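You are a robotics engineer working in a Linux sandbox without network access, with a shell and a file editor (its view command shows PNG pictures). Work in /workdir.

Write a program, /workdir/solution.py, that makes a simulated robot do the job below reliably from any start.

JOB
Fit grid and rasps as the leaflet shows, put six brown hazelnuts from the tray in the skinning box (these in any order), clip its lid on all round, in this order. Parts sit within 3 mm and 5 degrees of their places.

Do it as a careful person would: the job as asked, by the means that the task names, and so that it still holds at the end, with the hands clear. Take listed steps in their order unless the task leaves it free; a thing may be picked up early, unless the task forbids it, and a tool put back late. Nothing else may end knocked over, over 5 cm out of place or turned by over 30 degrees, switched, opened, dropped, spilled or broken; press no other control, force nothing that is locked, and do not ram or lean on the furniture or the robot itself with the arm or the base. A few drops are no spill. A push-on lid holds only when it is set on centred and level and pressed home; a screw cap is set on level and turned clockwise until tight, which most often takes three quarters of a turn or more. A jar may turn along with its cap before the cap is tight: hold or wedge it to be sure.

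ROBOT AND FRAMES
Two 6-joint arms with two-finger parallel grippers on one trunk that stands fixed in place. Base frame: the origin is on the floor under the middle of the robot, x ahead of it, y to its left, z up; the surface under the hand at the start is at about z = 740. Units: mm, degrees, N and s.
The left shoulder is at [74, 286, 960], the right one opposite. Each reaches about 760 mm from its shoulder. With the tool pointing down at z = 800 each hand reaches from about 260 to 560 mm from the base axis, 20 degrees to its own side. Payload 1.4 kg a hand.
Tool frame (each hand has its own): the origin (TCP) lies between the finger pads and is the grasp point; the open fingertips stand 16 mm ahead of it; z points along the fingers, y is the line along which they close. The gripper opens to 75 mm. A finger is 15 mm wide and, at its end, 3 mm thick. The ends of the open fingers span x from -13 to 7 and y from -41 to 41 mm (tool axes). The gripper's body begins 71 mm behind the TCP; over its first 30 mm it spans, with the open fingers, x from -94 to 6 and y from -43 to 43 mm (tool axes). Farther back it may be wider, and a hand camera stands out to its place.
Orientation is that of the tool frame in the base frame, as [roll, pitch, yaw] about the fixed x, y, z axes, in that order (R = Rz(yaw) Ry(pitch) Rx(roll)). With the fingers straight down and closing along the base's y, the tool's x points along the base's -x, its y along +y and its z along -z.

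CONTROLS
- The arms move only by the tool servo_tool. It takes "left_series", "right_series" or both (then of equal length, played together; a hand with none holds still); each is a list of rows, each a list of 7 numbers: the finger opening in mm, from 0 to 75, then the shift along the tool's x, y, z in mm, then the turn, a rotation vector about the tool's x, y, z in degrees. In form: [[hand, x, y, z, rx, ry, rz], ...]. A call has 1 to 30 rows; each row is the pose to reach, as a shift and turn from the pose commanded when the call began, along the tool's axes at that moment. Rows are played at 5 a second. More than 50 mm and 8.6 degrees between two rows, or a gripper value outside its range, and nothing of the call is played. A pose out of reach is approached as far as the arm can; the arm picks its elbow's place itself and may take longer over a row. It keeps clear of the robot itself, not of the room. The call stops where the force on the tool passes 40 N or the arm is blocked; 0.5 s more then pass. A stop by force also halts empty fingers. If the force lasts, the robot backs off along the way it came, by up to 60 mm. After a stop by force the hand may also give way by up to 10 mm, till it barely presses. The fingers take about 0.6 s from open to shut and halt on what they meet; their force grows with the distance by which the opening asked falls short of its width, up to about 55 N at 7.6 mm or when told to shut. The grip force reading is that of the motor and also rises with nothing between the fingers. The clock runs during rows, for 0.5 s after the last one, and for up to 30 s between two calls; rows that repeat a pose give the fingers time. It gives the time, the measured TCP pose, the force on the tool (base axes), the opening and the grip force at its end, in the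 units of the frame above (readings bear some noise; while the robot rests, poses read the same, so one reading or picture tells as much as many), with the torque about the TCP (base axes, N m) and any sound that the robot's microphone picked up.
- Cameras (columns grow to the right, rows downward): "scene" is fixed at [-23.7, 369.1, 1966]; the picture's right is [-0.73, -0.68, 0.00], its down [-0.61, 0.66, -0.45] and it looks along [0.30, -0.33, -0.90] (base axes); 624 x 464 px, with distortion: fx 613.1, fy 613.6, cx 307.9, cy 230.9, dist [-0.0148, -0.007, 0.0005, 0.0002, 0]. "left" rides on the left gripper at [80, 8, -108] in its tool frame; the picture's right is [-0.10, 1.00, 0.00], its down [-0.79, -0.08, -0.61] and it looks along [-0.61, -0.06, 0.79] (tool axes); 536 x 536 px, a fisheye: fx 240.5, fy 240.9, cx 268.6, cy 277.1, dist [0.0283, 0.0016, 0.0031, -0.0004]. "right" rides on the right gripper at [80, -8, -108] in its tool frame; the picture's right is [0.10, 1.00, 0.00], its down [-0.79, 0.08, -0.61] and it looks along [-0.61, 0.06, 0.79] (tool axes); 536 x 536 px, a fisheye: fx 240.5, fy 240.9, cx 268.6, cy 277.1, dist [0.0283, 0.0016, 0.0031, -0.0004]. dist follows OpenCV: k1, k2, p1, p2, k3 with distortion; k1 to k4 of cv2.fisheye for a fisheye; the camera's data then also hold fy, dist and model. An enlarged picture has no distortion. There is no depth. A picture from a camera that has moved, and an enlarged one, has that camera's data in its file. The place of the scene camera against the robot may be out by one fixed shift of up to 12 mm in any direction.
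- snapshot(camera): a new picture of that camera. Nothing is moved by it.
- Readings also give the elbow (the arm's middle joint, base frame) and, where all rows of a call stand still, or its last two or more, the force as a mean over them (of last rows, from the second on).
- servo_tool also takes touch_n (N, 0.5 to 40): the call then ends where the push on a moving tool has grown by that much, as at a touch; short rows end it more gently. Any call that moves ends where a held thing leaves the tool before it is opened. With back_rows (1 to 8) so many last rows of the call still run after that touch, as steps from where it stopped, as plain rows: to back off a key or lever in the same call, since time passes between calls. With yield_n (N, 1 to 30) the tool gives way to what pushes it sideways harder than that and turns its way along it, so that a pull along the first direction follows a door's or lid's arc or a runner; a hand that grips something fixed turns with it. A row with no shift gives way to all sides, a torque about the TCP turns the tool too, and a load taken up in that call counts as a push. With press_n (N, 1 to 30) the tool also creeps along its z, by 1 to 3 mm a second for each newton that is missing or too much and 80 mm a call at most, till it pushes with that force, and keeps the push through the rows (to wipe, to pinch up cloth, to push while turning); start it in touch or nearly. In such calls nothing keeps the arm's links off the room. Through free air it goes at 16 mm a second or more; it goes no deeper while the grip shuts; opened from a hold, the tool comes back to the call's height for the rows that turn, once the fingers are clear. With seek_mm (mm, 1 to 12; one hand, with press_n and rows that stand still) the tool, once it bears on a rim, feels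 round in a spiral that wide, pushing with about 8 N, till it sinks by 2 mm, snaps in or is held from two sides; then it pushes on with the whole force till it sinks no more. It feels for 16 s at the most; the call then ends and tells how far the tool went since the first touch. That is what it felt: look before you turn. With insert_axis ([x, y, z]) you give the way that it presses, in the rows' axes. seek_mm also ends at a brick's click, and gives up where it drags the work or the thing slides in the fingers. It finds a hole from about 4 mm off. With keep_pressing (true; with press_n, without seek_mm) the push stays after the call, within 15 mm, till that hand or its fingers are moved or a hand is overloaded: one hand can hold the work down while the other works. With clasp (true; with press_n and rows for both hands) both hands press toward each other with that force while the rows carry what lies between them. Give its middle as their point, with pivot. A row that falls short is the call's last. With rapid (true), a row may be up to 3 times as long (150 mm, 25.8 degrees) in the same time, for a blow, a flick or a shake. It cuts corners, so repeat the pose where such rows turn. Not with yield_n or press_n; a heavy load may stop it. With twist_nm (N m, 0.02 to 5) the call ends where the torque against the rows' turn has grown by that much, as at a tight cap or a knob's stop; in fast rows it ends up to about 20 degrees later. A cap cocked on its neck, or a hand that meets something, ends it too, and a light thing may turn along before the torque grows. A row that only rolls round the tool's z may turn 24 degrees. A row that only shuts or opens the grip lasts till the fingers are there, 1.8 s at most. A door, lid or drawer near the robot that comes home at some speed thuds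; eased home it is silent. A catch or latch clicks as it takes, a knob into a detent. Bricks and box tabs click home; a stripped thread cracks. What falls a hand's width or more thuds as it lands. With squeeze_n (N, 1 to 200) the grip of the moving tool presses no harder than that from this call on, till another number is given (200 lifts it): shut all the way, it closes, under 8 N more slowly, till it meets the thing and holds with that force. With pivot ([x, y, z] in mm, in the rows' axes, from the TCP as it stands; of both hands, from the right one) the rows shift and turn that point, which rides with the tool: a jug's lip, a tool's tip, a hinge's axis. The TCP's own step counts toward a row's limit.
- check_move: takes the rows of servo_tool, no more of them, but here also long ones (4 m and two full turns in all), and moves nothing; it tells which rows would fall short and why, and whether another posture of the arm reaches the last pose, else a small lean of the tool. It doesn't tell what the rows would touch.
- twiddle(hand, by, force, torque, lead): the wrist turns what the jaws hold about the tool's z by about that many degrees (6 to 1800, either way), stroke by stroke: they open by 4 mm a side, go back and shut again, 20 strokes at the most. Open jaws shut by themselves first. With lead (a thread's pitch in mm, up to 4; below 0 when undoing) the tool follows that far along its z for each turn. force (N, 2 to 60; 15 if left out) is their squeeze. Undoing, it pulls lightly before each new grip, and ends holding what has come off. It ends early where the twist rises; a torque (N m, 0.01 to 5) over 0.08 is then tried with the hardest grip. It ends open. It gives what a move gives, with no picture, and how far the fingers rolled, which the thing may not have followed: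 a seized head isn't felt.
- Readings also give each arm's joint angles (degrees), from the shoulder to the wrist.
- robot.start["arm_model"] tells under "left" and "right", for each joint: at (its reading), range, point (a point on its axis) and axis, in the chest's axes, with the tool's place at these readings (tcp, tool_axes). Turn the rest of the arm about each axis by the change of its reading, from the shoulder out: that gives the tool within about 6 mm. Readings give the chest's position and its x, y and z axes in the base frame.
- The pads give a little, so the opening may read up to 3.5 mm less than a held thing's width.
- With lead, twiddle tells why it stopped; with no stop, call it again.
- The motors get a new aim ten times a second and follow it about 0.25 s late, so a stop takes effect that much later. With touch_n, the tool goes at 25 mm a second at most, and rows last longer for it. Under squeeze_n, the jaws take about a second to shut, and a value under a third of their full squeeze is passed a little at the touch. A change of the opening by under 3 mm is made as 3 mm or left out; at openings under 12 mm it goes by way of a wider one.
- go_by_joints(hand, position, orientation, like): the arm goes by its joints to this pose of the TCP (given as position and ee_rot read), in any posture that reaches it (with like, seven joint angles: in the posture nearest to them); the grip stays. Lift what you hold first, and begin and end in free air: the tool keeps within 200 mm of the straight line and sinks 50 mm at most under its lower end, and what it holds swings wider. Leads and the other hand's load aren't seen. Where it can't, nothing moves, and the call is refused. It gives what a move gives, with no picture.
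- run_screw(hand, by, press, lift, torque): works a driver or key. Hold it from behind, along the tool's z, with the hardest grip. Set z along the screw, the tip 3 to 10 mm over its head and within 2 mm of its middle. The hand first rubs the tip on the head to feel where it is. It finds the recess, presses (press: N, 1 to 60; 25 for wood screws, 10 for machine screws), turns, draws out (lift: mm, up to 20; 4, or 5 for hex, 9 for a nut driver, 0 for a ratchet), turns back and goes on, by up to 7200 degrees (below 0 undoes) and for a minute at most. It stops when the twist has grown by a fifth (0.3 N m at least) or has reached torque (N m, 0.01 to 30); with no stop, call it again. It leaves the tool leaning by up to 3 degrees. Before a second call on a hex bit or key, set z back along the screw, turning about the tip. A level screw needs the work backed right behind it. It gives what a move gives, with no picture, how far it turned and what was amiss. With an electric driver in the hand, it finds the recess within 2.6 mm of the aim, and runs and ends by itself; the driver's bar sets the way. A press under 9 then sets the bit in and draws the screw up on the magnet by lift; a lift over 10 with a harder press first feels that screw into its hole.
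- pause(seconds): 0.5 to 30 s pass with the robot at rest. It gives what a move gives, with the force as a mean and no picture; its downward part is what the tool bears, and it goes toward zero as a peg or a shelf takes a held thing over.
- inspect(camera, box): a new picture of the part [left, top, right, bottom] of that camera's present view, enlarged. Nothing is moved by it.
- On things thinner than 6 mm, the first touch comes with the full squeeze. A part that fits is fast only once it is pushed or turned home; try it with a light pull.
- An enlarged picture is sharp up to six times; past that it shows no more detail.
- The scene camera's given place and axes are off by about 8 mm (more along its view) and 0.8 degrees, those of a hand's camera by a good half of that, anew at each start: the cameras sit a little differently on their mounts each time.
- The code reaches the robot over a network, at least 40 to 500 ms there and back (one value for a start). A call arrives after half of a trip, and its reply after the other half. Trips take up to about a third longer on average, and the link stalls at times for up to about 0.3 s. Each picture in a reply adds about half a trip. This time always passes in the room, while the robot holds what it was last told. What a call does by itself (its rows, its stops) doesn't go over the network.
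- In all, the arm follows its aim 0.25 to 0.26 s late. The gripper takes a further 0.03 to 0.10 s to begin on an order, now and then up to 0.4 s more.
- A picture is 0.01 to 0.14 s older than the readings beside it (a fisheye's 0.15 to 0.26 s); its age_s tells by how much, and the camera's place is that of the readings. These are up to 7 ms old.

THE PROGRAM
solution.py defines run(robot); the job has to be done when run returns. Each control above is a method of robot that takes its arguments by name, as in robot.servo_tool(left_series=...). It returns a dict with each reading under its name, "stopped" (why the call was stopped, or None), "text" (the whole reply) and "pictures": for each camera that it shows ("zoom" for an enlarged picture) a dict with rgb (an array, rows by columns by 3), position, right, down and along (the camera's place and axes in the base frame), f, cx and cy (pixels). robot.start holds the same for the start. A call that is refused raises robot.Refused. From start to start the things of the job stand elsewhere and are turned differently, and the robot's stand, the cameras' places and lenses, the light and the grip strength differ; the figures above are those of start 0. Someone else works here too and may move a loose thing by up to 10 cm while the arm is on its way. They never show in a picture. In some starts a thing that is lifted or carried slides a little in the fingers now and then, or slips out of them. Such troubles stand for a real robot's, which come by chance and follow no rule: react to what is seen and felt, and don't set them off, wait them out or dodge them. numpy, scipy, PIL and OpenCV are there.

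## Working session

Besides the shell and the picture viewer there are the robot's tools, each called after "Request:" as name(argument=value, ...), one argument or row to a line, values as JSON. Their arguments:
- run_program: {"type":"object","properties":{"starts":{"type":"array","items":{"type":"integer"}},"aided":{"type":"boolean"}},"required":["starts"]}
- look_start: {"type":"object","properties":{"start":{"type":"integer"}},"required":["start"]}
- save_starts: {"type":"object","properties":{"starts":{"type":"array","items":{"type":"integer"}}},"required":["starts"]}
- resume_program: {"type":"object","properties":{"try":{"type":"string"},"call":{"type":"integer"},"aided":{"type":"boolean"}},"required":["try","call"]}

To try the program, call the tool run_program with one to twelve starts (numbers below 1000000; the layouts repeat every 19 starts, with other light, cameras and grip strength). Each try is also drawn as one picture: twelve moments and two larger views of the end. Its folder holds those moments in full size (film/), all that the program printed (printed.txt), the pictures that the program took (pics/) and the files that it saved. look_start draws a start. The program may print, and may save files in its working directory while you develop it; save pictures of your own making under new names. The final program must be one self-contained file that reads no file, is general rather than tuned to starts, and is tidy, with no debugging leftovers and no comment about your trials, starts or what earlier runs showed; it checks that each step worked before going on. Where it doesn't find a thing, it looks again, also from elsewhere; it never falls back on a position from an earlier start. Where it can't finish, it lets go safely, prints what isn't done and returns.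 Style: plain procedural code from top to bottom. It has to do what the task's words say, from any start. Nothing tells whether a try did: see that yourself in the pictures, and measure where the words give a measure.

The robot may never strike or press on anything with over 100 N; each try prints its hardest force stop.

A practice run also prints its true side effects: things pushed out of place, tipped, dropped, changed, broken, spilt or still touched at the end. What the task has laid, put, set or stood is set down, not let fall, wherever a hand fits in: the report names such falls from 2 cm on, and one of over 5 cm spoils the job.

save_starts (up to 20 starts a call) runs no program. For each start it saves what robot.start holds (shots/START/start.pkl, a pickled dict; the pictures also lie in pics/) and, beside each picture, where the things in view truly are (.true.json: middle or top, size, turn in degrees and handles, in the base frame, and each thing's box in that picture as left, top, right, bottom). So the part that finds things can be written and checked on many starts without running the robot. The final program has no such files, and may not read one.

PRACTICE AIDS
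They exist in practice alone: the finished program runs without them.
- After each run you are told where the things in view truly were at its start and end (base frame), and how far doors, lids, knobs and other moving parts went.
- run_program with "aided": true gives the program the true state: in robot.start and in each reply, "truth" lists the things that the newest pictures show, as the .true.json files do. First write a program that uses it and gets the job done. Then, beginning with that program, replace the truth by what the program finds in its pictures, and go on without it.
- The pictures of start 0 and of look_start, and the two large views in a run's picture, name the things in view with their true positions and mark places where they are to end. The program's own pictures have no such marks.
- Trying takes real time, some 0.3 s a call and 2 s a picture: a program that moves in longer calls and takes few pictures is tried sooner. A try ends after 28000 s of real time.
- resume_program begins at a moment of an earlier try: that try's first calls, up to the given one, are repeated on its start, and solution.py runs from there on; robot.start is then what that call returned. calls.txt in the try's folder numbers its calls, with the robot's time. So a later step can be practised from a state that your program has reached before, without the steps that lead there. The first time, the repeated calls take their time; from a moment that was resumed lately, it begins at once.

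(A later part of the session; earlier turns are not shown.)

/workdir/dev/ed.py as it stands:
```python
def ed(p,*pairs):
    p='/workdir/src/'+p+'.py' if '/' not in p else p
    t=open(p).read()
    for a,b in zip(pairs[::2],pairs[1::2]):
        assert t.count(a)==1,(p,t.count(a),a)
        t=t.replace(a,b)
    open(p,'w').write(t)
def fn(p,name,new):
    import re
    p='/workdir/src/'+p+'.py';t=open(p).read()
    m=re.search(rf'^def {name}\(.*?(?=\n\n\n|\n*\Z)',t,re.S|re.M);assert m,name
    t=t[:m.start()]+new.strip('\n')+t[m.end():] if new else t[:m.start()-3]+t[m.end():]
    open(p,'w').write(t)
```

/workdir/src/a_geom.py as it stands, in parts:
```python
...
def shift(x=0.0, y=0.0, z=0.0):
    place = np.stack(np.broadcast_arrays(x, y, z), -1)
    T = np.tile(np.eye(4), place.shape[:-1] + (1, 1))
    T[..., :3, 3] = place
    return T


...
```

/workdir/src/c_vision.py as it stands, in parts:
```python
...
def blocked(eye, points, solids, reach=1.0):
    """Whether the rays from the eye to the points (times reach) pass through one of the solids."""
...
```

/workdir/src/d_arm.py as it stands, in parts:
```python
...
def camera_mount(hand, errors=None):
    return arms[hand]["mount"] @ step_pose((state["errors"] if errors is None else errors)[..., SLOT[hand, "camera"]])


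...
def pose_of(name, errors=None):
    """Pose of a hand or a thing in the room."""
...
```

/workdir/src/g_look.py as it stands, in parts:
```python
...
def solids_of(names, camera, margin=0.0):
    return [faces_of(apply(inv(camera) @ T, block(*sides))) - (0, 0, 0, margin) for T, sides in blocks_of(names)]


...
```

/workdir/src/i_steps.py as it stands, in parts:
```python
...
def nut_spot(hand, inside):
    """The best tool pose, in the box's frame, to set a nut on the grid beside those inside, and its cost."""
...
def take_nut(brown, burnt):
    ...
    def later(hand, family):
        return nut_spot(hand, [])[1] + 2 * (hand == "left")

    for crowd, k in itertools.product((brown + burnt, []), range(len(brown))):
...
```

```bash
cd /workdir; ls runs/040_start5 | head -60; head -60 runs/040_start5/log.txt | cut -c1-200
```

```text
calls.txt
ck_106.pkl
ck_108.pkl
ck_136.pkl
ck_138.pkl
ck_166.pkl
ck_184.pkl
ck_212.pkl
ck_214.pkl
ck_242.pkl
ck_244.pkl
ck_272.pkl
ck_274.pkl
ck_302.pkl
ck_304.pkl
film
film.png
log.txt
log087.pkl
log089.pkl
log091.pkl
log094.pkl
log096.pkl
log098.pkl
log100.pkl
log102.pkl
log104.pkl
log106.pkl
log108.pkl
log117.pkl
log119.pkl
log121.pkl
log124.pkl
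log126.pkl
log128.pkl
log130.pkl
log132.pkl
log134.pkl
log136.pkl
log138.pkl
log147.pkl
log149.pkl
log151.pkl
log154.pkl
log156.pkl
log158.pkl
log160.pkl
log162.pkl
log164.pkl
log166.pkl
log170.pkl
log172.pkl
log179.pkl
log184.pkl
log193.pkl
log195.pkl
log197.pkl
log200.pkl
log202.pkl
log204.pkl
   > 79 l miss -1.4 1.0 0.1 gap 74.5
   > 81 r miss -0.4 0.5 0.1 gap 0.0
   > 83 r miss -1.0 -0.9 -3.6 gap 8.2
   >> 83 survey
    98 l box: ok 0.92/230 s0 -0.3 0.5 0.0 0.0 0.0 -0.2
    98 r box: ok 0.93/230 s0 -0.0 -0.5 0.1 -0.0 -0.0 -0.0
    98 r box: ok 0.96/266 s0 0.0 -0.6 0.1 -0.1 0.0 0.1
    98 r box: ok 0.76/54 s1 0.2 -0.9 0.2 -0.0 -0.0 -0.1
    98 l box: ok 0.93/260 s0 -0.4 0.3 -0.2 0.0 0.0 -0.0
    98 l box: ok 0.92/230 s1 -0.8 3.5 0.2 0.0 0.1 0.6
    98 r box: ok 0.93/232 s0 0.1 0.3 0.1 -0.0 -0.0 0.0
    98 r box: ok 0.96/266 s0 0.1 -0.4 0.0 -0.0 0.0 0.1
    98 r box: ok 0.68/51 s2 0.2 -0.8 0.2 -0.0 -0.0 -0.0
    98 l box: ok 0.94/260 s0 -0.5 0.5 -0.2 0.0 0.0 -0.0
    98 l box: ok 0.91/230 s28 1.0 -8.7 0.0 -0.0 -0.0 19.6
    98 r box: ok 0.92/224 s2 -1.0 -2.4 -0.2 -0.1 0.0 0.3
    98 r box: ok 0.96/266 s1 -0.2 -1.3 0.1 -0.1 0.0 0.1
    98 r box: ok 0.76/54 s1 0.0 -1.1 0.2 -0.1 -0.0 -0.1
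    98 l box: ok 0.93/260 s0 -0.3 -0.2 -0.1 0.0 0.0 0.0
    98 l box: NO 0.52/123 s-1 0.0 0.0 0.0 -0.0 -0.0 0.0
    98 r box: ok 0.92/217 s35 -1.7 7.6 0.1 0.1 -0.0 22.6
    98 r box: ok 0.96/266 s1 0.4 0.8 -0.1 -0.0 0.0 0.4
    98 r box: ok 0.81/54 s1 0.4 -0.4 0.1 -0.0 -0.0 -0.0
    98 l box: ok 0.95/260 s1 -0.9 1.3 -0.3 0.1 0.1 -0.0
    98 r tray: ok 0.97/52 s0 0.6 -0.7 -0.3 -0.0 0.0 -0.2
    98 r tray: ok 0.98/55 s1 -0.2 0.7 -0.1 0.1 0.0 -0.0
    98 r tray: ok 0.98/51 s0 0.1 0.2 0.0 -0.0 -0.0 0.1
    98 l tray: ok 0.98/28 s1 -0.4 -0.3 0.3 -0.0 0.1 -0.0
    98 l tray: ok 1.00/45 s1 0.0 -0.0 -0.1 0.0 0.0 0.0
    98 r tray: ok 0.97/52 s0 -1.0 -0.9 -0.3 -0.0 0.0 1.1
    98 r tray: ok 0.98/55 s1 -0.5 0.8 -0.1 0.1 0.0 -0.0
    98 r tray: ok 0.98/51 s0 0.0 0.2 0.0 -0.0 -0.0 0.1
    98 l tray: ok 0.98/28 s1 -0.5 -0.3 0.3 -0.0 0.1 -0.0
    98 l tray: ok 1.00/47 s1 -0.0 -0.1 -0.1 0.0 0.0 0.0
    98 r tray: ok 0.62/14 s13 -14.7 -10.4 0.6 -0.3 0.2 0.5
    98 r tray: NO 0.50/7 s-1 0.0 -0.0 0.0 0.0 -0.0 -0.0
    98 r tray: ok 0.77/21 s1 -0.4 0.7 -0.1 0.0 0.0 0.4
    98 l tray: ok 0.69/13 s3 1.0 -1.3 -0.2 -0.1 -0.0 -0.0
    98 l tray: ok 0.66/14 s0 0.1 -0.2 0.2 -0.0 0.0 0.0
    98 r tray: ok 0.95/49 s25 0.2 0.5 -0.3 -0.0 0.0 -19.7
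    98 r tray: ok 0.98/55 s1 -0.0 0.8 -0.1 0.1 0.0 -0.3
    98 r tray: ok 0.98/51 s0 0.2 0.3 0.0 -0.0 -0.0 -0.0
    98 l tray: ok 0.98/28 s1 -0.6 -0.3 0.2 -0.0 0.1 -0.0
    98 l tray: ok 1.00/47 s1 -0.0 -0.0 -0.1 0.0 0.0 0.0
    98 r tray: NO 0.45/5 s-1 0.0 -0.0 -0.0 0.0 -0.0 0.0
    98 r tray: NO 0.50/7 s-1 0.0 -0.0 -0.0 0.0 -0.0 0.0
    98 r tray: NO 0.59/10 s-1 0.0 -0.0 -0.0 0.0 -0.0 0.0
    98 l tray: NO 0.55/7 s-1 0.0 -0.0 -0.0 -0.0 -0.0 -0.0
    98 l tray: NO 0.60/11 s-1 0.0 -0.0 -0.0 -0.0 -0.0 -0.0
    98 r rack: ok 0.87/33 s1 -1.4 -1.4 -0.5 0.1 0.0 -0.6
    98 r rack: ok 0.81/28 s2 0.4 -0.3 -0.1 0.0 -0.1 0.3
    98 r rack: ok 0.66/8 s1 0.3 0.3 -0.0 0.0 0.0 0.1
    98 l rack: ok 1.00/35 s2 -0.2 0.3 -0.1 0.1 0.0 0.2
    98 l rack: ok 0.93/18 s1 -0.1 -0.0 -0.2 0.0 -0.0 -0.0
    98 r rack: ok 0.87/34 s2 0.4 -7.6 -0.3 0.1 0.0 1.8
    98 r rack: ok 0.81/29 s2 0.5 -0.7 -0.1 0.0 -0.1 0.3
    98 r rack: ok 0.66/8 s0 0.3 0.1 -0.0 0.0 0.0 0.1
    98 l rack: ok 1.00/37 s2 -0.1 -0.0 -0.1 0.1 0.0 0.2
    98 l rack: ok 0.93/16 s1 -0.0 -0.1 -0.1 0.0 0.0 -0.0
    98 r rack: NO 0.58/5 s-1 0.0 0.0 -0.0 0.0 -0.0 -0.0
```

```bash
cd /workdir; sed -n 95,107p runs/039_start20/log.txt | cut -c1-160; sed -n '400,430p' runs/039_start20/calls.txt | cut -c1-120; ls runs/039_start20/pics | sed -n 1,40p | tr '\n' ' '; cat mont.py
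```

```text
   >> 385 fill_box
   388 r tray: ok 0.88/39 s3 1.4 -1.3 0.8 -0.2 -0.2 0.2
   392 l tray: ok 0.93/43 s3 1.9 1.5 -0.5 0.1 -0.0 -0.1
   394 l tray: ok 0.88/39 s1 0.6 -0.6 0.3 -0.1 -0.0 0.2
   396 l box: ok 0.89/152 s2 -0.2 0.9 0.1 0.2 -0.1 0.0
   400 r box: ok 0.94/217 s3 -0.5 0.5 0.6 -0.1 0.2 0.1
   402 r box: ok 0.88/172 s2 -1.2 -1.1 0.7 -0.2 0.2 -0.1
   404 r box: ok 0.91/188 s4 -0.3 -1.1 -0.2 -0.3 -0.0 0.0
   >> 404 stray_nuts
   !! 426 RuntimeError("the nut isn't where it was") ['fill_box', 'take_nut', 'take', 'close_on', 'look_at', 'require']
Setback: the nut isn't where it was
   > 427 l miss 0.0 -0.6 -0.1 gap 74.5
   > 429 r miss 0.5 1.6 4.6 gap 27.0
400 797.6 s inspect
401 801.0 s servo_tool
402 801.0 s inspect
403 804.1 s servo_tool
404 804.1 s inspect
405 807.8 s servo_tool
406 811.1 s servo_tool
407 814.1 s servo_tool
408 814.4 s snapshot
409 816.6 s servo_tool
410 816.7 s snapshot
411 819.5 s servo_tool
412 819.6 s snapshot
413 822.4 s servo_tool
414 825.4 s servo_tool
415 825.5 s snapshot
416 827.9 s servo_tool
417 828.0 s snapshot
418 831.0 s servo_tool
419 831.1 s snapshot
420 835.9 s servo_tool
421 840.3 s servo_tool
422 840.3 s inspect
423 850.2 s servo_tool
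424 853.9 s servo_tool
425 857.2 s servo_tool
426 857.3 s inspect
427 858.5 s servo_tool
428 859.6 s servo_tool
429 862.2 s servo_tool
430 865.6 s servo_tool
403_scene.json 403_scene.png 404_left.json 404_left.png 405_right.json 405_right.png 414_left.json 414_left.png 416_left.json 416_left.png 418_left.json 418_left.png 421_right.json 421_right.png 423_right.json 423_right.png 425_right.json 425_right.png 429_zoom.json 429_zoom.png 432_zoom.json 432_zoom.png 436_zoom.json 436_zoom.png 438_zoom.json 438_zoom.png 440_zoom.json 440_zoom.png 445_zoom.json 445_zoom.png 447_zoom.json 447_zoom.png 449_zoom.json 449_zoom.png 453_left.json 453_left.png 455_left.json 455_left.png 457_left.json 457_left.png import sys,numpy as np
from PIL import Image,ImageDraw
def mont(files,out,cols=3,size=600):
    ims=[Image.open(f).convert('RGB') if isinstance(f,str) else Image.fromarray(f) for f in files]
    rows=(len(ims)+cols-1)//cols
    h=max(int(i.height*size/max(i.size)) for i in ims)
    M=Image.new('RGB',(cols*size,rows*h))
    for k,i in enumerate(ims):
        s=size/max(i.size); i=i.resize((int(i.width*s),int(i.height*s)),Image.LANCZOS)
        if isinstance(files[k],str): ImageDraw.Draw(i).text((3,3),'/'.join(files[k].split('/')[-3:]),fill=(255,0,255))
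        M.paste(i,((k%cols)*size,(k//cols)*h))
    M.save(out)
if __name__=='__main__':
    import os
    mont([f for f in sys.argv[4:] if os.path.exists(f)],sys.argv[1],int(sys.argv[2]),int(sys.argv[3]))
```

```bash
cd /workdir; ls runs/039_start20/pics/*.png | sed -n 20,30p | tr '\n' ' '; f=$(ls runs/039_start20/pics/*.png | sed -n 24,25p); python3 mont.py v/a.png 2 450 $f
```

```text
runs/039_start20/pics/457_left.png runs/039_start20/pics/460_right.png runs/039_start20/pics/462_right.png runs/039_start20/pics/464_right.png runs/039_start20/pics/468_zoom.png runs/039_start20/pics/472_zoom.png runs/039_start20/pics/479_left.png runs/039_start20/pics/481_left.png runs/039_start20/pics/483_left.png runs/039_start20/pics/486_right.png runs/039_start20/pics/489_right.png 
```

View /workdir/v/a.png

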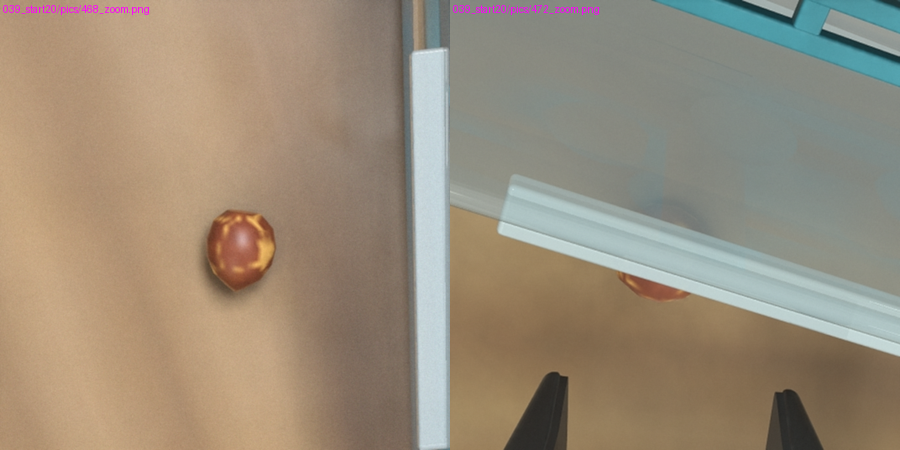

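```bash
cd /workdir; grep -n "def blocked" -A16 src/*.py; cat src/h_find.py
```

```text
src/c_vision.py:74:def blocked(eye, points, solids, reach=1.0):
src/c_vision.py-75-    """Whether the rays from the eye to the points (times reach) pass through one of the solids."""
src/c_vision.py-76-    hit = np.zeros(len(points), bool)
src/c_vision.py-77-    for faces in solids:
src/c_vision.py-78-        rate = (points - eye) @ faces[:, :3].T
src/c_vision.py-79-        at = -(faces[:, :3] @ eye + faces[:, 3]) / np.where(rate == 0, 1e-12, rate)
src/c_vision.py-80-        enter = np.where(rate < 0, at, 0).max(1)
src/c_vision.py-81-        leave = np.where(rate >= 0, at, reach).min(1)
src/c_vision.py-82-        hit |= enter < np.minimum(leave, reach)
src/c_vision.py-83-    return hit
src/c_vision.py-84-
src/c_vision.py-85-
src/c_vision.py-86-def visible_edges(picture, model, T, screens=(), outline_only=False):
src/c_vision.py-87-    """The pieces of edge that the camera sees of a model at pose T. Screens are solids in the camera's frame."""
src/c_vision.py-88-    eye = inv(T)[:3, 3]
src/c_vision.py-89-    middle, half, first, second = (model[key] for key in ("middle", "half", "first", "second"))
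src/c_vision.py-90-    ray = middle - eye


# ------------------------------------------------------------------ finding the things

FLAT = np.array([1, 1, 0.02, 0.02, 0.02, 0.8])
FREE = np.ones(6)
VOXEL = 4.0
SPACE = np.stack(np.meshgrid(np.arange(100, 900, VOXEL), np.arange(-600, 760, VOXEL),
                             TABLE + np.arange(0, 116, VOXEL), indexing="ij"), -1).astype(np.float32)


def filled(xs, ys, zs, spacing):
    return block(*(np.linspace(low, high, 1 + int(np.ceil((high - low) / spacing))) for low, high in (xs, ys, zs)))


def border(a, b, z, spacing):
    corners = block((-a, a), (-b, b), (z,))[[0, 1, 3, 2]]
    return np.vstack([spaced(corners[k - 1], corners[k], spacing)[1:-1] for k in range(4)])


def probes(colour, height, inside, outside):
    """Points that have a thing's colour and points round it that have not; each group weighs the same."""
    weights = [np.full(len(group), sign / len(group) / len(groups))
               for sign, groups in ((1, inside), (-1, outside)) for group in groups]
    return dict(colour=colour, height=height, points=np.vstack(inside + outside), weights=np.concatenate(weights))


def on_hinges(xs, ys):
    return np.vstack([apply(hinge, block(xs, half * np.array(ys), (1,))) for hinge, half in HINGES])


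PROBES = dict(
    grid=probes("teal", 10, [border(58, 46, 10, 16), filled((-40, 40), (-30, 30), (10, 10), 20)],
                [border(71, 58, 10, 16)]),
    lid=probes("teal", 24, [on_hinges((4, 18), (-0.7, 0.7)), on_hinges((11,), (-0.6, -0.2, 0.2, 0.6)),
                            filled((-26, 26), (0, 0), (16, 30), 14)],
               [border(65, 35, 8, 25), on_hinges((34,), (-0.5, 0.5)), on_hinges((12,), (-1.3, 1.3))]),
    box=probes("pale", 32, [border(79, 49, 66, 20), border(79, 49, 4, 20)],
               [border(97, 67, 70, 20), border(93, 63, 0, 20)]),
    tray=probes("pale", 8, [border(82, 67, 12, 20), border(70, 55, 4, 20)], [border(98, 83, 12, 20)]),
    rack=probes("walnut", 8, [border(50, 35, 8, 14), filled((-30, 30), (-20, 20), (8, 8), 20)],
                [border(62, 47, 8, 14)]),
    leaflet=probes("pale", 16, [filled((8, 8), (-200, 200), (8, 8), 20),
                                apply(spin(Y, 35), block((0,), (-200, 200), (30, 60, 90, 120)))],
                   [filled((-12, -12), (-200, 200), (0, 0), 20), block((0, 20, 40), (-225, 225), (0,))]))


def sightlines(picture):
    """Notes the number of the pixel that shows each point of the space, or 0 where a gripper or its load hides it."""
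    loads = solids_of(held_by("left") + held_by("right"), situate(picture)["pose"], 5)
    coarse = SPACE[::3, ::3, ::3]
    shown = in_view(picture, coarse.reshape(-1, 3) + VOXEL, loads)[1].reshape(coarse.shape[:3])
    picture["cells"] = shown[np.ix_(*(np.arange(n) // 3 for n in SPACE.shape[:3]))].astype(np.int32)
    for cells, slab in zip(picture["cells"], SPACE):
        column, row = project(picture, apply(inv(picture["pose"]), slab)).round().astype(int).T
        cells *= np.ravel_multi_index((row.T, column.T), picture["rgb"].shape[:2], "clip")
    return picture


def evidence(pictures, colour):
    """For each point of the space over the table, how well the pictures agree that it has the colour."""
    total, count, least = np.float32([[0], [0], [1]])
    for picture in pictures:
        like = cv2.GaussianBlur(colour_map(picture, colour), (0, 0), 1.2).ravel()[picture["cells"]]
        shown = picture["cells"] > 0
        total, count, least = total + like * shown, count + shown, np.minimum(least, np.where(shown, like, least))
    doubt = np.maximum(0.3, min(2, len(pictures)) - count)
    return (0.7 * total + 0.3 * least * count + 0.5 * doubt * (colour == "pale")) / (count + doubt)


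def scatter(spots, weights, count):
    """Upright poses, turned at random, on spots drawn by their weights."""
    random, chance = np.random.default_rng(0), weights.ravel().astype(float) ** 4 + 1e-9
    spots = spots.reshape(-1, 3)[random.choice(len(chance), count, p=chance / chance.sum())]
    return shift(*spots.T) @ spin(Z, random.uniform(0, 360, count))


def climb(rate, poses, freedom, least, most, symmetric=False):
    """Improves the best poses by ever smaller random steps. Gives the distinct ones that rate above the least."""
    random, scores = np.random.default_rng(0), in_batches(rate, poses, 3000)
    for count, size in ((800, 9), (500, 7), (300, 5), (200, 4), (200, 3), (150, 2), (150, 2), (150, 1)):
        poses = poses[np.argsort(-scores)[:count]]
        steps = random.normal(0, size, (16 * len(poses), 6)) * freedom
        steps[::16] = 0
        tries = np.repeat(poses, 16, 0) @ step_pose(steps)
        scores = in_batches(rate, tries, 3000).reshape(-1, 16)
        poses, scores = tries[16 * np.arange(len(poses)) + scores.argmax(1)], scores.max(1)
    found = []
    while len(found) < most and scores.max() > least:
        found.append(poses[scores.argmax()])
        alike = (poses[:, :3, :2] * found[-1][:3, :2]).sum((1, 2))
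        near = norm((poses - found[-1])[:, :3, 3], axis=1) < 15
        scores[near & ((abs(alike) if symmetric else alike) > 1.9)] = least
    return found


def guesses(kind, pictures, heights=(0,), freedom=(1, 1, 0, 0, 0, 0.8)):
    """The likeliest poses of a thing that stands at one of the heights, clear of the large things on the table."""
    def rate(poses):
        cells = np.rint((apply(poses, probe["points"]) - SPACE[0, 0, 0]) / VOXEL).astype(int)
        cells = np.ravel_multi_index(np.moveaxis(cells, -1, 0), volume.shape, "clip")
        scores = volume.ravel()[cells] @ probe["weights"]
        for place in taken:
            scores *= norm((poses - place)[:, :3, 3] * (1, 1, 8), axis=1) > 90
        if kind == "leaflet":
            away = (poses - pose_of("box"))[:, :3, 3]
            scores *= (poses[:, 0, 0] > 0.8) & ((away * poses[:, :3, 0]).sum(1) > 45) & (norm(away, axis=1) < 380)
        return scores

    probe = PROBES[kind]
    taken = [pose_of(name) for name in ("grid", "lid", "box", "tray")
             if name != kind and name in things and not things[name]["carrier"]]
    volume = evidence(pictures, probe["colour"])
    poses = [scatter(SPACE[:, :, 0] + height * UP, volume[:, :, round((height + probe["height"]) / VOXEL)], 60000)
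             for height in heights]
    return climb(rate, np.concatenate(poses), freedom, 0.15, 8 if kind == "tray" else 4, True)


def rasp_guesses(pictures, others):
    """The poses at which a rasp explains most orange that the other rasps don't, and covers least else."""
    def rate(poses):
        total = 0.0
        for picture, gain in zip(pictures, gains):
            local = inv(picture["pose"]) @ poses
            facing = abs(unit(np.einsum("nji,nj->ni", local[:, :3, :3], local[:, :3, 3])))
            for points, areas in parts:
                total += sample(gain, project(picture, apply(local, points))).mean(1) * (facing @ areas)
        lowest = apply(poses, MODELS["rasp"]["corners"] - 28 * UP)[..., 2].min(1) - TABLE + 1
        resting = ramp(lowest, -14, 0) * (0.7 + 0.3 * ramp(lowest, 25, 9))
        return total * resting * (0.8 + 0.2 * ramp(tilt_of(poses), 30, 0))

    parts = [(filled((0, 0), (-46, 46), (-23, 23), 12), (5712, 224, 408)),
             (filled((8, 19), (0, 0), (6, 24), 10), (0, 400, 80))]
    gains = []
    for picture in pictures:
        orange = colour_map(picture, "orange")
        hidden = np.max([colour_map(picture, colour) for colour in ("dark", "walnut", "glare")], 0)
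        hidden = np.maximum(hidden, silhouette(picture, ["box"]))
        gain = orange - (1 - orange) ** 2 * (1.6 - 1.1 * hidden)
        gain = np.minimum(gain, 1 - silhouette(picture, others))
        gains.append(np.pad(cv2.GaussianBlur(gain, (0, 0), 1.0)[1:-1, 1:-1], 1))
    poses = scatter(SPACE, evidence(pictures, "orange"), 24000)
    poses[:12000] = poses[:12000] @ spin(Y, np.tile((0, 0, -90, 56), 3000))
    poses[12000:, :3, :3] = Rotation.random(12000, 0).as_matrix()
    found = climb(rate, poses, FREE, 800, 3)
    if found:
        flips = np.array(found)[:, None] @ step_pose(np.c_[np.zeros((4, 3)), 180 * np.eye(4, 3)])
        found = climb(rate, np.repeat(flips.reshape(-1, 4, 4), 5, 0), 0.4 * FREE, 800, 4)
    return [T @ shift(z=-28) for T in found]


def remeasure(picture, name):
    """Measures a thing in a picture that was taken earlier, in another posture."""
    forget_play(picture["hand"], 0)
    merit = measure(situate(picture), name, 0.62 if "box" in things else 0.85)
    forget_play(picture["hand"], 0)
    return merit


def settle_on(name, pictures, poses, spread, witness=None):
    """Believes the pose at which most edges of a thing, or of what rides on it, are found. Tells whether any are."""
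    def estimate():
        return {key: state[key].copy() for key in ("errors", "cover")}, {key: dict(things[key]) for key in things}

    def restore(errors, beliefs):
        state.update({key: errors[key].copy() for key in errors})
        things.clear()
        things.update({key: dict(beliefs[key]) for key in beliefs})

    results = [(25, estimate())]
    for T in poses:
        believe(name, T, spread)
        nearest = sorted(pictures, key=lambda picture: norm((picture["pose"] - T)[:3, 3]))[:5]
        merit = sum(remeasure(picture, witness or name) for picture in nearest)
        results.append((merit * 0.97 ** len(results), estimate()))
        restore(*results[0][1])
    best = max(results, key=lambda result: result[0])
    restore(*best[1])
    return best is not results[0]


def survey_pictures():
    """Pictures of the whole table from three places with each hand; each survey takes them from other places."""
    pictures, random = [], np.random.default_rng(state["surveys"])
    for hand in SIDE:
        park(OTHER[hand])
        if not held_by(hand):
            arms[hand]["opening"] = 75.0
        for k in range(len(LOOKOUTS)):
            travel(hand, shift(*random.uniform(-20, 30, 2) * (state["surveys"] > 0)) @ lookout(hand, k))
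            pictures.append(take_picture(hand))
    state["surveys"] += 1
    return [sightlines(picture) for picture in pictures]


def align_cameras(pictures):
    """Makes the first pictures agree with each other, by the lid and the grid that stand out in each of them."""
    for name in ("lid", "grid"):
        for picture in pictures:
            if settle_on(name, [picture], guesses(name, [picture])[:1], (30, 30, 0.2, 0.1, 0.1, 6)):
                break
        for other in pictures:
            if name in things and other is not picture:
                remeasure(other, name)
        for picture in pictures:
            sightlines(picture)


def as_before(name, poses):
    """The pose that a thing had, and new poses turned the way round that is nearest to it."""
    if name not in things:
        return poses
    before = pose_of(name)
    return [before] + [T @ spin(Z, 180 * (T[:3, 0] @ before[:3, 0] < 0)) for T in poses]


def is_inside(name):
    return np.all(abs(apply(inv(pose_of("box")) @ pose_of(name), (0, 0, 20))) < (85, 55, 100))


def lay_in_box(name):
    """Lets a part ride with the box if it lies over it."""
    if is_inside(name):
        believe(name, pose_of(name), 3 * FREE, "box")


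def find_box(pictures):
    witness = "lid" if "lid" in in_box() else "box"
    poses = guesses("box", pictures) + (guesses("lid", pictures, (65,)) if witness == "lid" else [])
    poses = [upright(T) for T in as_before("box", poses)]
    require(settle_on("box", pictures, poses, 5 * FLAT, witness), "the box isn't found")


def find_flat_part(name, pictures):
    """Finds the grid or the lid flat on the table or, where that fails, at any slant and either way up."""
    found = settle_on(name, pictures, map(upright, as_before(name, guesses(name, pictures))), 5 * FLAT)
    if not found or state["setbacks"] > 1:
        poses = as_before(name, guesses(name, pictures, (8, 28, 48, 68), FREE))
        poses += [T @ shift(z=20) @ spin(X, 180) for T in poses]
        require(settle_on(name, pictures, poses, 4 * FREE) or found, f"the {name} isn't found")
    lay_in_box(name)


def find_tray(pictures):
    """Tells the tray from other pale things by the nuts in it."""
    def nuts_in(T):
        spots = apply(T, filled((-75, 75), (-60, 60), (9, 9), 3))
        return sum(len(find_nuts(pictures, spots, colour)) for colour in ("reddish", "dark"))

    trays = guesses("tray", pictures)
    counts = [nuts_in(T) for T in trays]
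    trays = [T @ spin(Z, yaw) for T, count in zip(trays, counts) for yaw in (0, 90) if count >= max(3, *counts) - 1]
    settle_on("tray", pictures, as_before("tray", trays[:4]), 5 * FLAT)
    require("tray" in things, "the tray isn't found")


def find_surroundings(pictures):
    """Finds the rack and the leaflet, which the hands have to keep off."""
    racks = [upright(T) @ spin(Z, yaw) for T in guesses("rack", pictures)[:3] for yaw in (0, 90, 180, 270)]
    before = [pose_of("rack")] if "rack" in things else []
    if not settle_on("rack", pictures, before + racks, 10 * FLAT) and racks:
        believe("rack", racks[0], FLAT)
    for T in guesses("leaflet", pictures)[:1]:
        state["leaflet"] = upright(T)


def find_rasps(pictures):
    """Finds the loose rasps, each in turn with the other set aside, first from afar and then from close by."""
    def guess(name):
        poses = rasp_guesses(pictures, (things.keys() & RASPS) - {name})
        require(poses, f"the {name} isn't found")
        believe(name, poses[0], 4 * FREE)
        return poses

    loose = [name for name in RASPS if not carrier_of(name)]
    for name in loose:
        things.pop(name, None)
    for name in loose + loose[:-1]:
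        guess(name)
    if state["calibrated"]:
        for name, roll in itertools.product(loose, (None, 50)):
            hand = view(pose_of(name), free_hands(), roll)
            pictures = pictures + [sightlines(take_picture(hand))]
        for name in loose:
            require(settle_on(name, pictures, guess(name), 3 * FREE), f"the {name} isn't found")
        for name, T in zip(loose, sorted(map(pose_of, loose), key=lambda T: tilt_of(T) < 45)):
            believe(name, T, 2 * FREE)  # a lying rasp goes first, while both seats are free
            lay_in_box(name)


def check_box():
    """Looks into the box, from more sides if need be, and forgets the parts that aren't where they were put."""
    pictures, missing = [], set(held_by("box"))
    for name in held_by("box"):
        seats = [pose_of("box") @ seat for seat in SEATS[kind_of(name)] if is_seated(name, seat)]
        believe(name, seats[0] if seats else pose_of(name), (2 if seats else 5) * FREE, "box")
    for roll in (None, 60, -60):
        pictures.append(look_at_box(view(pose_of("box"), free_hands(), roll)))
        missing -= {name for name in held_by("box") if measure(pictures[-1], name)}
        if not missing and all(is_seated(name) for name in held_by("box")):
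            break
    for name in missing:
        del things[name]
    return pictures[0]


def survey():
    """Looks over the whole table and finds the box and, unless a load hides the view, the loose parts."""
    pictures = survey_pictures()
    if "box" not in things:
        align_cameras(pictures)
    elif "lid" not in things or "lid" in in_box() and not state["snapped"]:  # after a fall it may cover the box
        find_flat_part("lid", pictures)
    find_box(pictures)
    find_tray(pictures)
    find_surroundings(pictures)
    if held_by("box") and "lid" not in in_box():
        pictures.append(sightlines(check_box()))
    if len(free_hands()) == 2 or not things.keys() >= PARTS:
        for name in ("grid", "lid"):
            if not carrier_of(name):
                find_flat_part(name, pictures)
        find_rasps([sightlines(picture) for picture in pictures])
    if "table" not in state:
        points = np.vstack([apply(pose_of(name), thing_points(name)) for name in things])
        state["table"] = ConvexHull(points[:, :2]).equations


def calibrate():
    """Learns each arm's errors from close looks at the grid and the box with the wrist rolled both ways."""
    for hand in SIDE:
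        for kind in ("zero", "sag", "foot"):
            reset((hand, kind), ARM_ERRORS[kind][1], state["errors"][SLOT[hand, kind]])
        arms[hand]["opening"] = 16
        seen = [measure(picture_of(view(pose_of(name), [hand], roll), name), name) > 0
                for name, roll in (("grid", 0), ("box", -60), ("box", 60), ("grid", 30))]
        require(find_camera(hand) + sum(seen) > 3, f"the {hand} camera doesn't find the things from close by")
    state["calibrated"] = True
    del state["table"]
    survey()
```

```bash
cd /workdir/dev; python3 - <<'E'
from ed import *
ed('i_steps','''        return nut_spot(hand, [])[1] + 2 * (hand == "left")
''','''        eyes = (pose_of("nut") @ family["poses"] @ shift(z=-24) @ camera_mount(hand))[:, :3, 3]
        hidden = blocked(pose_of("nut")[:3, 3], eyes, solids_of(["box"], np.eye(4), 5))
        return nut_spot(hand, [])[1] + 2 * (hand == "left") + 10 * hidden
''')
E
cd ..; grep -n "grid" runs/040_start5/log.txt | awk '{print $2,$3,$4,$5,$6,$7}' | sed -n 1,400p | grep -v NO | tr '\n' '|' | cut -c1-3000; f=$(ls runs/040_start5/pics/*zoom.png | sed -n 1,8p); python3 mont.py v/a.png 4 380 $f
```

```text
98 l grid: ok 0.87/27 s6|98 r grid: ok 0.78/14 s13|98 l grid: ok 0.69/12 s2|found lid [ 537. 283. 740.|>> 106 fit_part grid  |!! 108 RuntimeError("the grid isn't where|the grid isn't where it was|128 l grid: ok 0.78/28 s4|128 r grid: ok 0.67/22 s5|128 r grid: ok 0.66/10 s5|128 l grid: ok 0.78/28 s5|128 r grid: ok 0.65/19 s5|128 r grid: ok 0.68/11 s5|found lid [ 536. 284. 740.|>> 136 fit_part grid  |!! 138 RuntimeError("the grid isn't where|the grid isn't where it was|158 l grid: ok 0.83/16 s2|158 r grid: ok 0.76/24 s8|158 l grid: ok 0.67/8 s2|158 r grid: ok 0.71/12 s1|158 l grid: ok 0.87/18 s1|158 r grid: ok 0.76/13 s2|158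 l grid: ok 0.70/9 s1|158 r grid: ok 0.68/12 s3|158 l grid: ok 0.87/39 s3|158 r grid: ok 0.78/16 s18|158 l grid: ok 0.69/12 s7|158 r grid: ok 0.64/13 s2|158 l grid: ok 1.00/39 s1|158 r grid: ok 0.98/45 s5|158 l grid: ok 0.97/36 s4|158 r grid: ok 0.96/33 s5|158 l grid: ok 0.95/18 s4|158 l grid: ok 1.00/49 s19|158 r grid: ok 1.00/47 s4|158 l grid: ok 0.97/39 s4|158 r grid: ok 0.96/33 s5|158 l grid: ok 0.95/18 s6|158 r grid: ok 0.89/24 s5|158 r grid: ok 0.85/34 s13|158 l grid: ok 0.64/3 s26|158 l grid: ok 0.85/19 s6|158 r grid: ok 0.78/25 s7|158 l grid: ok 0.72/10 s3|158 r grid: ok 0.63/7 s4|158 l grid: ok 0.90/51 s9|158 r grid: ok 0.84/32 s22|158 l grid: ok 0.68/11 s8|158 r grid: ok 0.65/10 s10|158 l grid: ok 0.98/33 s1|158 r grid: ok 1.00/21 s8|158 l grid: ok 0.77/8 s4|158 r grid: ok 0.80/6 s6|158 l grid: ok 0.96/20 s2|158 l grid: ok 1.00/45 s23|158 r grid: ok 1.00/22 s10|158 l grid: ok 0.80/8 s3|158 r grid: ok 0.80/7 s5|158 l grid: ok 0.96/18 s2|158 r grid: ok 0.86/22 s6|158 r grid: ok 0.89/11 s23|158 l grid: ok 0.86/25 s7|158 r grid: ok 0.77/33 s7|158 l grid: ok 0.68/11 s4|158 r grid: ok 0.67/11 s2|found lid [ 537. 284. 740.|>> 166 fit_part grid  |!! 184 RuntimeError("the grid isn't where|the grid isn't where it was|204 l grid: ok 0.65/9 s2|204 r grid: ok 0.80/14 s5|204 l grid: ok 0.65/9 s0|204 r grid: ok 0.70/10 s1|204 l grid: ok 0.63/8 s19|204 r grid: ok 0.80/14 s3|204 l grid: ok 0.65/7 s1|204 r grid: ok 0.71/11 s1|204 l grid: ok 0.89/16 s6|204 r grid: ok 0.79/15 s3|204 l grid: ok 0.69/12 s7|204 r grid: ok 0.66/10 s1|204 l grid: ok 1.00/40 s4|204 r grid: ok 1.00/35 s1|204 l grid: ok 0.93/37 s4|204 r grid: ok 0.95/30 s4|204 l grid: ok 0.83/16 s6|204 l grid: ok 0.98/40 s29|204 r grid: ok 0.98/30 s2|204 l grid: ok 0.98/42 s5|204 r grid: ok 0.95/30 s4|204 l grid: ok 0.89/25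 s9|204 l grid: ok 0.83/32 s3|204 r grid: ok 0.74/15 s5|204 r grid: ok 0.73/9 s4|204 l grid: ok 0.91/38 s15|204 r grid: ok 0.75/20 s6|204 l grid: ok 0.67/17 s9|204 l grid: ok 0.86/31 s7|204 r grid: ok 0.95/20 s9|204 l grid: ok 0.86/13 s7|204 r grid: ok 0.86/9 s5|204 l grid: ok 0.76/8 s3|204 l grid: ok 0.91/33 s31|204 r grid: ok 0.95/22 s9|204 l grid: ok 0.91/15 s7|204 r grid: ok 0.89/6 s8|204 l grid: ok 0.79/10 s6|204 l grid: ok 0.84/24 s3|204 r grid: ok 0.80/15 s32|204 l grid: ok 0.66/11 s11|204 r grid: ok 0.68/11 s1|found lid [ 537. 284. 741.|>> 212 fit_part 
```

View /workdir/v/a.png

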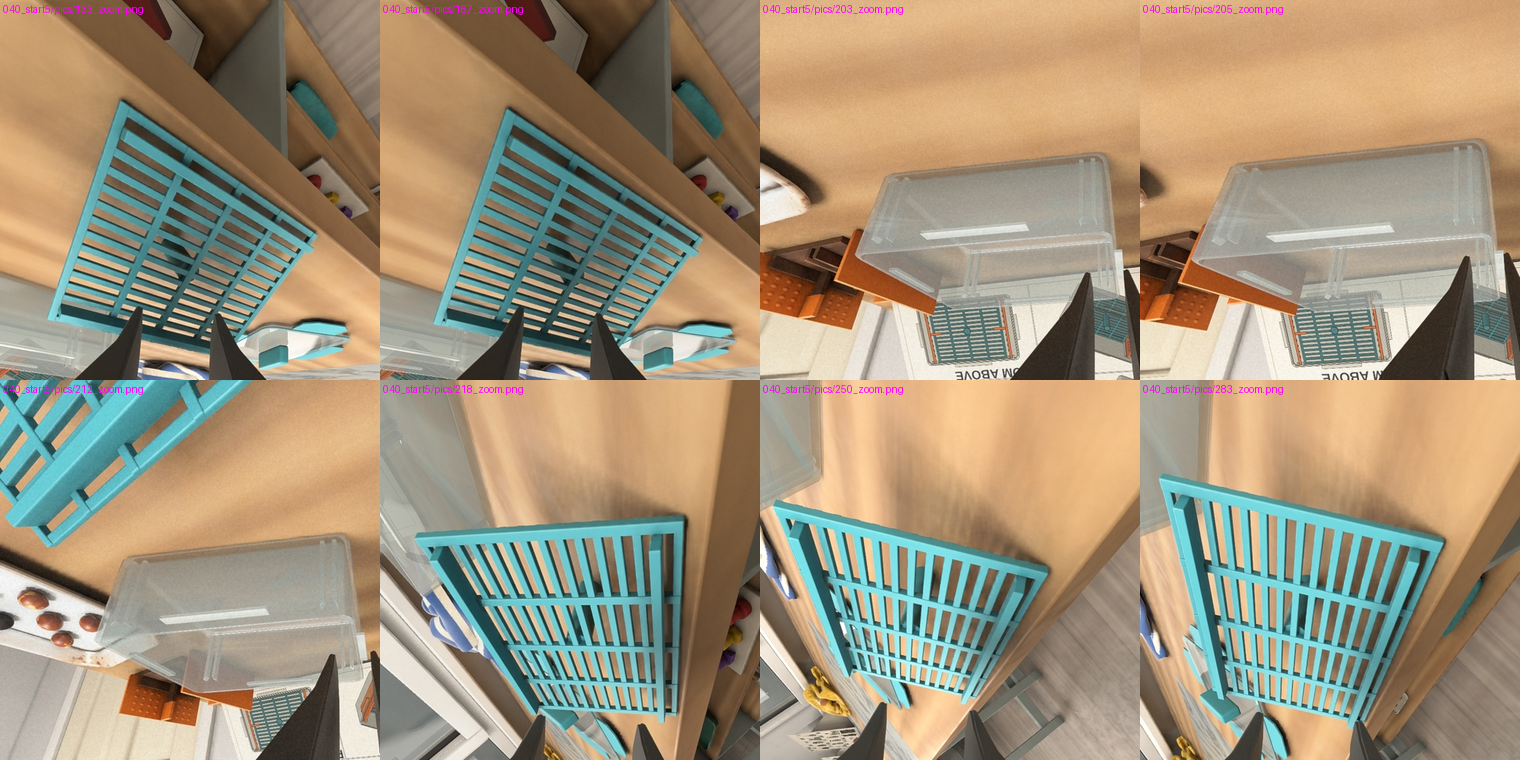

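```bash
cd /workdir; grep -n "hidden = blocked" src/i_steps.py; grep -n "found lid" runs/040_start5/log.txt | sed 's/.*grid/grid/' | cut -c1-90; grep -n -B4 '!!' runs/040_start5/log.txt | cut -c1-150 | tail -40
```

```text
444:        hidden = blocked(pose_of("nut")[:3, 3], eyes, solids_of(["box"], np.eye(4), 5))
grid [418.  26. 740.   0.   0.  93.]; first rasp [ 661. -301.  749.   -1.    0.   93.]; se
grid [418.  24. 740.   0.   0.  92.]; first rasp [ 660. -301.  749.   -1.    0.   93.]; se
grid [409.  24. 757. -35. -38.  87.]; first rasp [ 660. -301.  749.   -1.   -0.   93.]; se
grid [409.  23. 756. -37. -39.  87.]; first rasp [ 660. -301.  749.   -1.    0.   93.]; se
grid [409.  24. 758. -39. -38.  86.]; first rasp [ 659. -301.  749.   -0.    0.   93.]; se
grid [408.  23. 758. -36. -38.  87.]; first rasp [ 659. -302.  749.   -1.    0.   93.]; se
grid [410.  24. 755. -36. -38.  87.]; first rasp [ 659. -301.  749.   -0.    0.   93.]; se
132-   >> 106 slide_box
133-   108 r grid: NO 0.28/2 s-1 -0.0 0.0 0.0 0.0 0.0 0.0
134-   108 r grid: NO 0.29/1 s-1 -0.0 0.0 0.0 0.0 0.0 0.0
135:   !! 108 RuntimeError("the grid isn't where it was") ['fit_part', 'fetch', 'take', 'close_on', 'look_at', 'require']
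--
267-   >> 136 fit_part grid
268-   >> 136 slide_box
269-   138 r grid: NO 0.31/2 s-1 -0.0 -0.0 0.0 -0.0 0.0 -0.0
270-   138 r grid: NO 0.31/2 s-1 -0.0 -0.0 0.0 -0.0 0.0 -0.0
271:   !! 138 RuntimeError("the grid isn't where it was") ['fit_part', 'fetch', 'take', 'close_on', 'look_at', 'require']
--
486-   > 178 l miss -2.6 1.2 -0.5 gap 18.4
487-   179 l box: ok 0.83/216 s1 2.3 -3.1 0.4 -0.0 0.1 1.3
488-   184 r grid: NO 0.76/69 s165 -0.0 0.0 -0.0 0.0 -0.0 0.0
489-   184 r grid: NO 0.75/70 s137 -0.0 0.0 -0.0 0.0 -0.0 0.0
490:   !! 184 RuntimeError("the grid isn't where it was") ['fit_part', 'fetch', 'take', 'close_on', 'look_at', 'require']
--
677-   >> 212 fit_part grid
678-   >> 212 slide_box
679-   214 r grid: NO 0.50/22 s-1 0.0 0.0 0.0 0.0 -0.0 -0.0
680-   214 r grid: NO 0.49/21 s-1 0.0 0.0 0.0 0.0 -0.0 -0.0
681:   !! 214 RuntimeError("the grid isn't where it was") ['fit_part', 'fetch', 'take', 'close_on', 'look_at', 'require']
--
878-   >> 242 fit_part grid
879-   >> 242 slide_box
880-   244 r grid: NO 0.78/55 s157 -0.0 0.0 0.0 0.0 0.0 0.0
881-   244 r grid: NO 0.78/59 s158 -0.0 0.0 0.0 0.0 0.0 0.0
882:   !! 244 RuntimeError("the grid isn't where it was") ['fit_part', 'fetch', 'take', 'close_on', 'look_at', 'require']
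--
1099-   >> 272 fit_part grid
1100-   >> 272 slide_box
1101-   274 r grid: NO 0.74/55 s134 0.0 0.0 -0.0 -0.0 0.0 -0.0
1102-   274 r grid: NO 0.75/60 s128 0.0 0.0 -0.0 -0.0 0.0 -0.0
1103:   !! 274 RuntimeError("the grid isn't where it was") ['fit_part', 'fetch', 'take', 'close_on', 'look_at', 'require']
--
1300-   >> 302 fit_part grid
1301-   >> 302 slide_box
1302-   304 r grid: NO 0.71/57 s106 0.0 0.0 0.0 0.0 -0.0 -0.0
1303-   304 r grid: NO 0.72/59 s95 0.0 0.0 0.0 0.0 -0.0 -0.0
1304:   !! 304 RuntimeError("the grid isn't where it was") ['fit_part', 'fetch', 'take', 'close_on', 'look_at', 'require']
```

```bash
cd /workdir; for r in runs/*; do if ! grep -q "def inject\|DROP" $r/solution.py 2>/dev/null; then n=$(grep -c "slipped out\|isn't seen in the fingers" $r/printed.txt 2>/dev/null); echo -n "$(basename $r):$n "; fi; done; echo; ls dev; cat build.py
```

```text
028_start49:0 028_start50:0 028_start51:0 028_start54:0 028_start55:0 028_start60:0 028_start79:1 029_start51:0 030_start60:0 031_start41:0 031_start54:0 031_start57:0 031_start68:0 031_start70:0 031_start79:1 031_start98:0 032_start100:0 032_start101:0 032_start102:0 032_start103:0 032_start104:0 032_start105:0 032_start106:0 035_start1:0 036_start1:3 037_start9:0 039_start20:0 040_start5:0 
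base.py
cal_004_start3.pkl
cal_004_start5.pkl
cal_004_start9.pkl
cal_005_start17.pkl
cal_005_start2.pkl
cal_005_start9.pkl
ck.py
col.py
drop.py
e1.py
e2.py
e3.py
ed.py
f1.txt
f2.txt
fake.py
fing.py
fits.pkl
fr.py
fr2.py
g.py
hooks.py
k.py
k2.py
l2.sh
lay.py
leaf.py
lg.sh
lint.py
mv.py
q.py
q2.py
q3.py
q4.py
q5.py
s1.txt
s2.txt
shape.py
st.sh
t1.py
t1.txt
t2.py
t3.py
t4.py
tb.py
tbn.py
tbx.py
tc.py
tcount.py
td.py
td2.py
td3.py
td4.py
td5.py
td6.py
td7.py
td8.py
tdp.py
tfa.py
tfb.py
tg.py
tg2.py
tg3.py
th.py
th2.py
tk.py
tlid.py
tm.py
tmv.py
tn.py
tn2.py
tn3.py
tn4.py
tnut.py
tomo.py
tp.py
tr.py
trk.py
trs.py
ts.py
ts2.py
tw.py
u.py
util.py
x1.py
x2.py
x3.py
x4.py
x5.py
x6.py
x7.py
x8.py
import sys,glob,base64,zlib
# usage: build.py [dev script|-] [checkpoint]
out=''.join(open(f).read() for f in sorted(glob.glob('/workdir/src/*.py')))
if len(sys.argv)>1:
    out=out.replace('share=share, merit=merit)','share=share, merit=merit, edges=edges, found=found)').replace('    surprise = news','    surprise = fit["surprise"] = news')
    out+=open('/workdir/dev/hooks.py').read()
    if len(sys.argv)>2:
        out+='\nimport base64,zlib\nCK=pickle.loads(zlib.decompress(base64.b64decode(%r)))\n'%base64.b64encode(zlib.compress(open(sys.argv[2],'rb').read()))
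    if sys.argv[1]!='-': out+=''.join(open('/workdir/dev/'+f+'.py').read() for f in sys.argv[1].split('+'))
open('/workdir/solution.py','w').write(out);compile(out,'solution.py','exec')
```

```bash
cd /workdir; cat dev/mv.py; sed -n 1,60p dev/hooks.py | cut -c1-200; grep -n "grid" src/b_models.py
```

```text
from util import *
import os
s=load_src();np.set_printoptions(precision=1,suppress=True,linewidth=190)
def use(l):
    s.state.update(l['state']);s.things.clear();s.things.update(l['things']);s.arms.update(l['arms'])
if __name__=='__main__':
  run,a,b,name=sys.argv[1],int(sys.argv[2]),int(sys.argv[3]),sys.argv[4]
  M=pickle.load(open(f'../runs/{run}/moves.pkl','rb'))
  idx=sorted(int(os.path.basename(f)[3:-4]) for f in glob.glob(f'../runs/{run}/log*.pkl'))
  for m in M:
    if a<=m['call']<=b:
        i=min([i for i in idx if i>m['call']] or idx[-1:])
        l=pickle.load(open(f'../runs/{run}/log{i:03d}.pkl','rb'))
        if l['things'][name]['carrier'] not in s.SIDE: l=pickle.load(open(f'../runs/{run}/log{max(j for j in idx if j<m["call"]):03d}.pkl','rb'))
        use(l);h=m['h'];s.arms[h]['q']=m['q']
        R=s.inv(s.pose_of('box'))@s.pose_of(name)
        if R[0,0]<0:R=s.spin(2,180)@R
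        tr=[t['centre'] for t in l['truth'] if t['name'] in('skinning box',name)] if i==m['call']+1 else ''
        print(m['call'],len(m['path']),s.step_of(R),'lag',(s.tool_pose(h)-s.tool_pose(h,m['path'][-1]))[:3,3],'dq',m['q']-m['path'][-1],tr)


# ================================================================== development hooks
import pickle, time, builtins, sys


def print(*a, **k):
    with open("log.txt", "a") as f:
        builtins.print(*a, **k, file=f)
    if not str(a[0] if a else "").startswith("   "):
        builtins.print(*a, **k)


np.set_printoptions(precision=1, suppress=True, linewidth=170)
DEV = dict(n=0, calls=0, truth={}, pic=None, fits=[])
TRUE_NAME = {"box": "skinning box", "grid": "grid", "lid": "skinning box lid", "rasp": "rasp plate", "rack": "plate rack", "tray": "tray", "nut": "brown hazelnut"}


class Spy:
    def __init__(self, robot):
        self.robot, self.start, self.Refused = robot, robot.start, robot.Refused
        if len(robot.start["pictures"]) < 3:
            self.start = dict(robot.start, pictures={c: self.snapshot(camera=c)["pictures"][c] for c in ("scene", "left", "right")})
        self.note(robot.start)

    def note(self, r):
        if r.get("truth"):
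            DEV["last"] = r["truth"]
            for t in r["truth"]:
                DEV["truth"][t["name"]] = t
        DEV["t"] = r.get("t", DEV.get("t"))

    def __getattr__(self, name):
        def call(**kw):
            r = getattr(self.robot, name)(**kw)
            DEV["calls"] += 1
            self.note(r)
            if name == "servo_tool":
                DEV["reply"] = r
                extra = [l for l in r["text"].splitlines() if not l.startswith(("left_", "right_", "chest", "t:", "stops so far", "stopped in", "left joints allow", "right joints allow"))]
                if r["stopped"] or extra:
                    print("   !", DEV["calls"], r["stopped"], "|".join(extra)[:300])
            return r
        return call


def flush_picture():
    p = DEV["pic"]
    if p is not None:
        im = p["rgb"].copy()
        for f in DEV["fits"]:
            if "edges" in f:
                e = f["edges"]
                for u, a, ok in zip(e["pixel"], e["along"], f["found"]):
                    cv2.line(im, tuple(((u - .5 * a) * 16).astype(int)), tuple(((u + .5 * a) * 16).astype(int)), (0, 0, 255) if ok else (255, 0, 0), 1, cv2.LINE_AA, 4)
        cv2.imwrite(f"o{DEV['n']:03d}.jpg", im[:, :, ::-1])
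    DEV.update(pic=None, fits=[])


def dump_state():
38:def grid_model():
103:MODELS = dict(grid=grid_model(), rasp=rasp_model(), rack=rack_model(), lid=lid_model(), box=box_model(),
```

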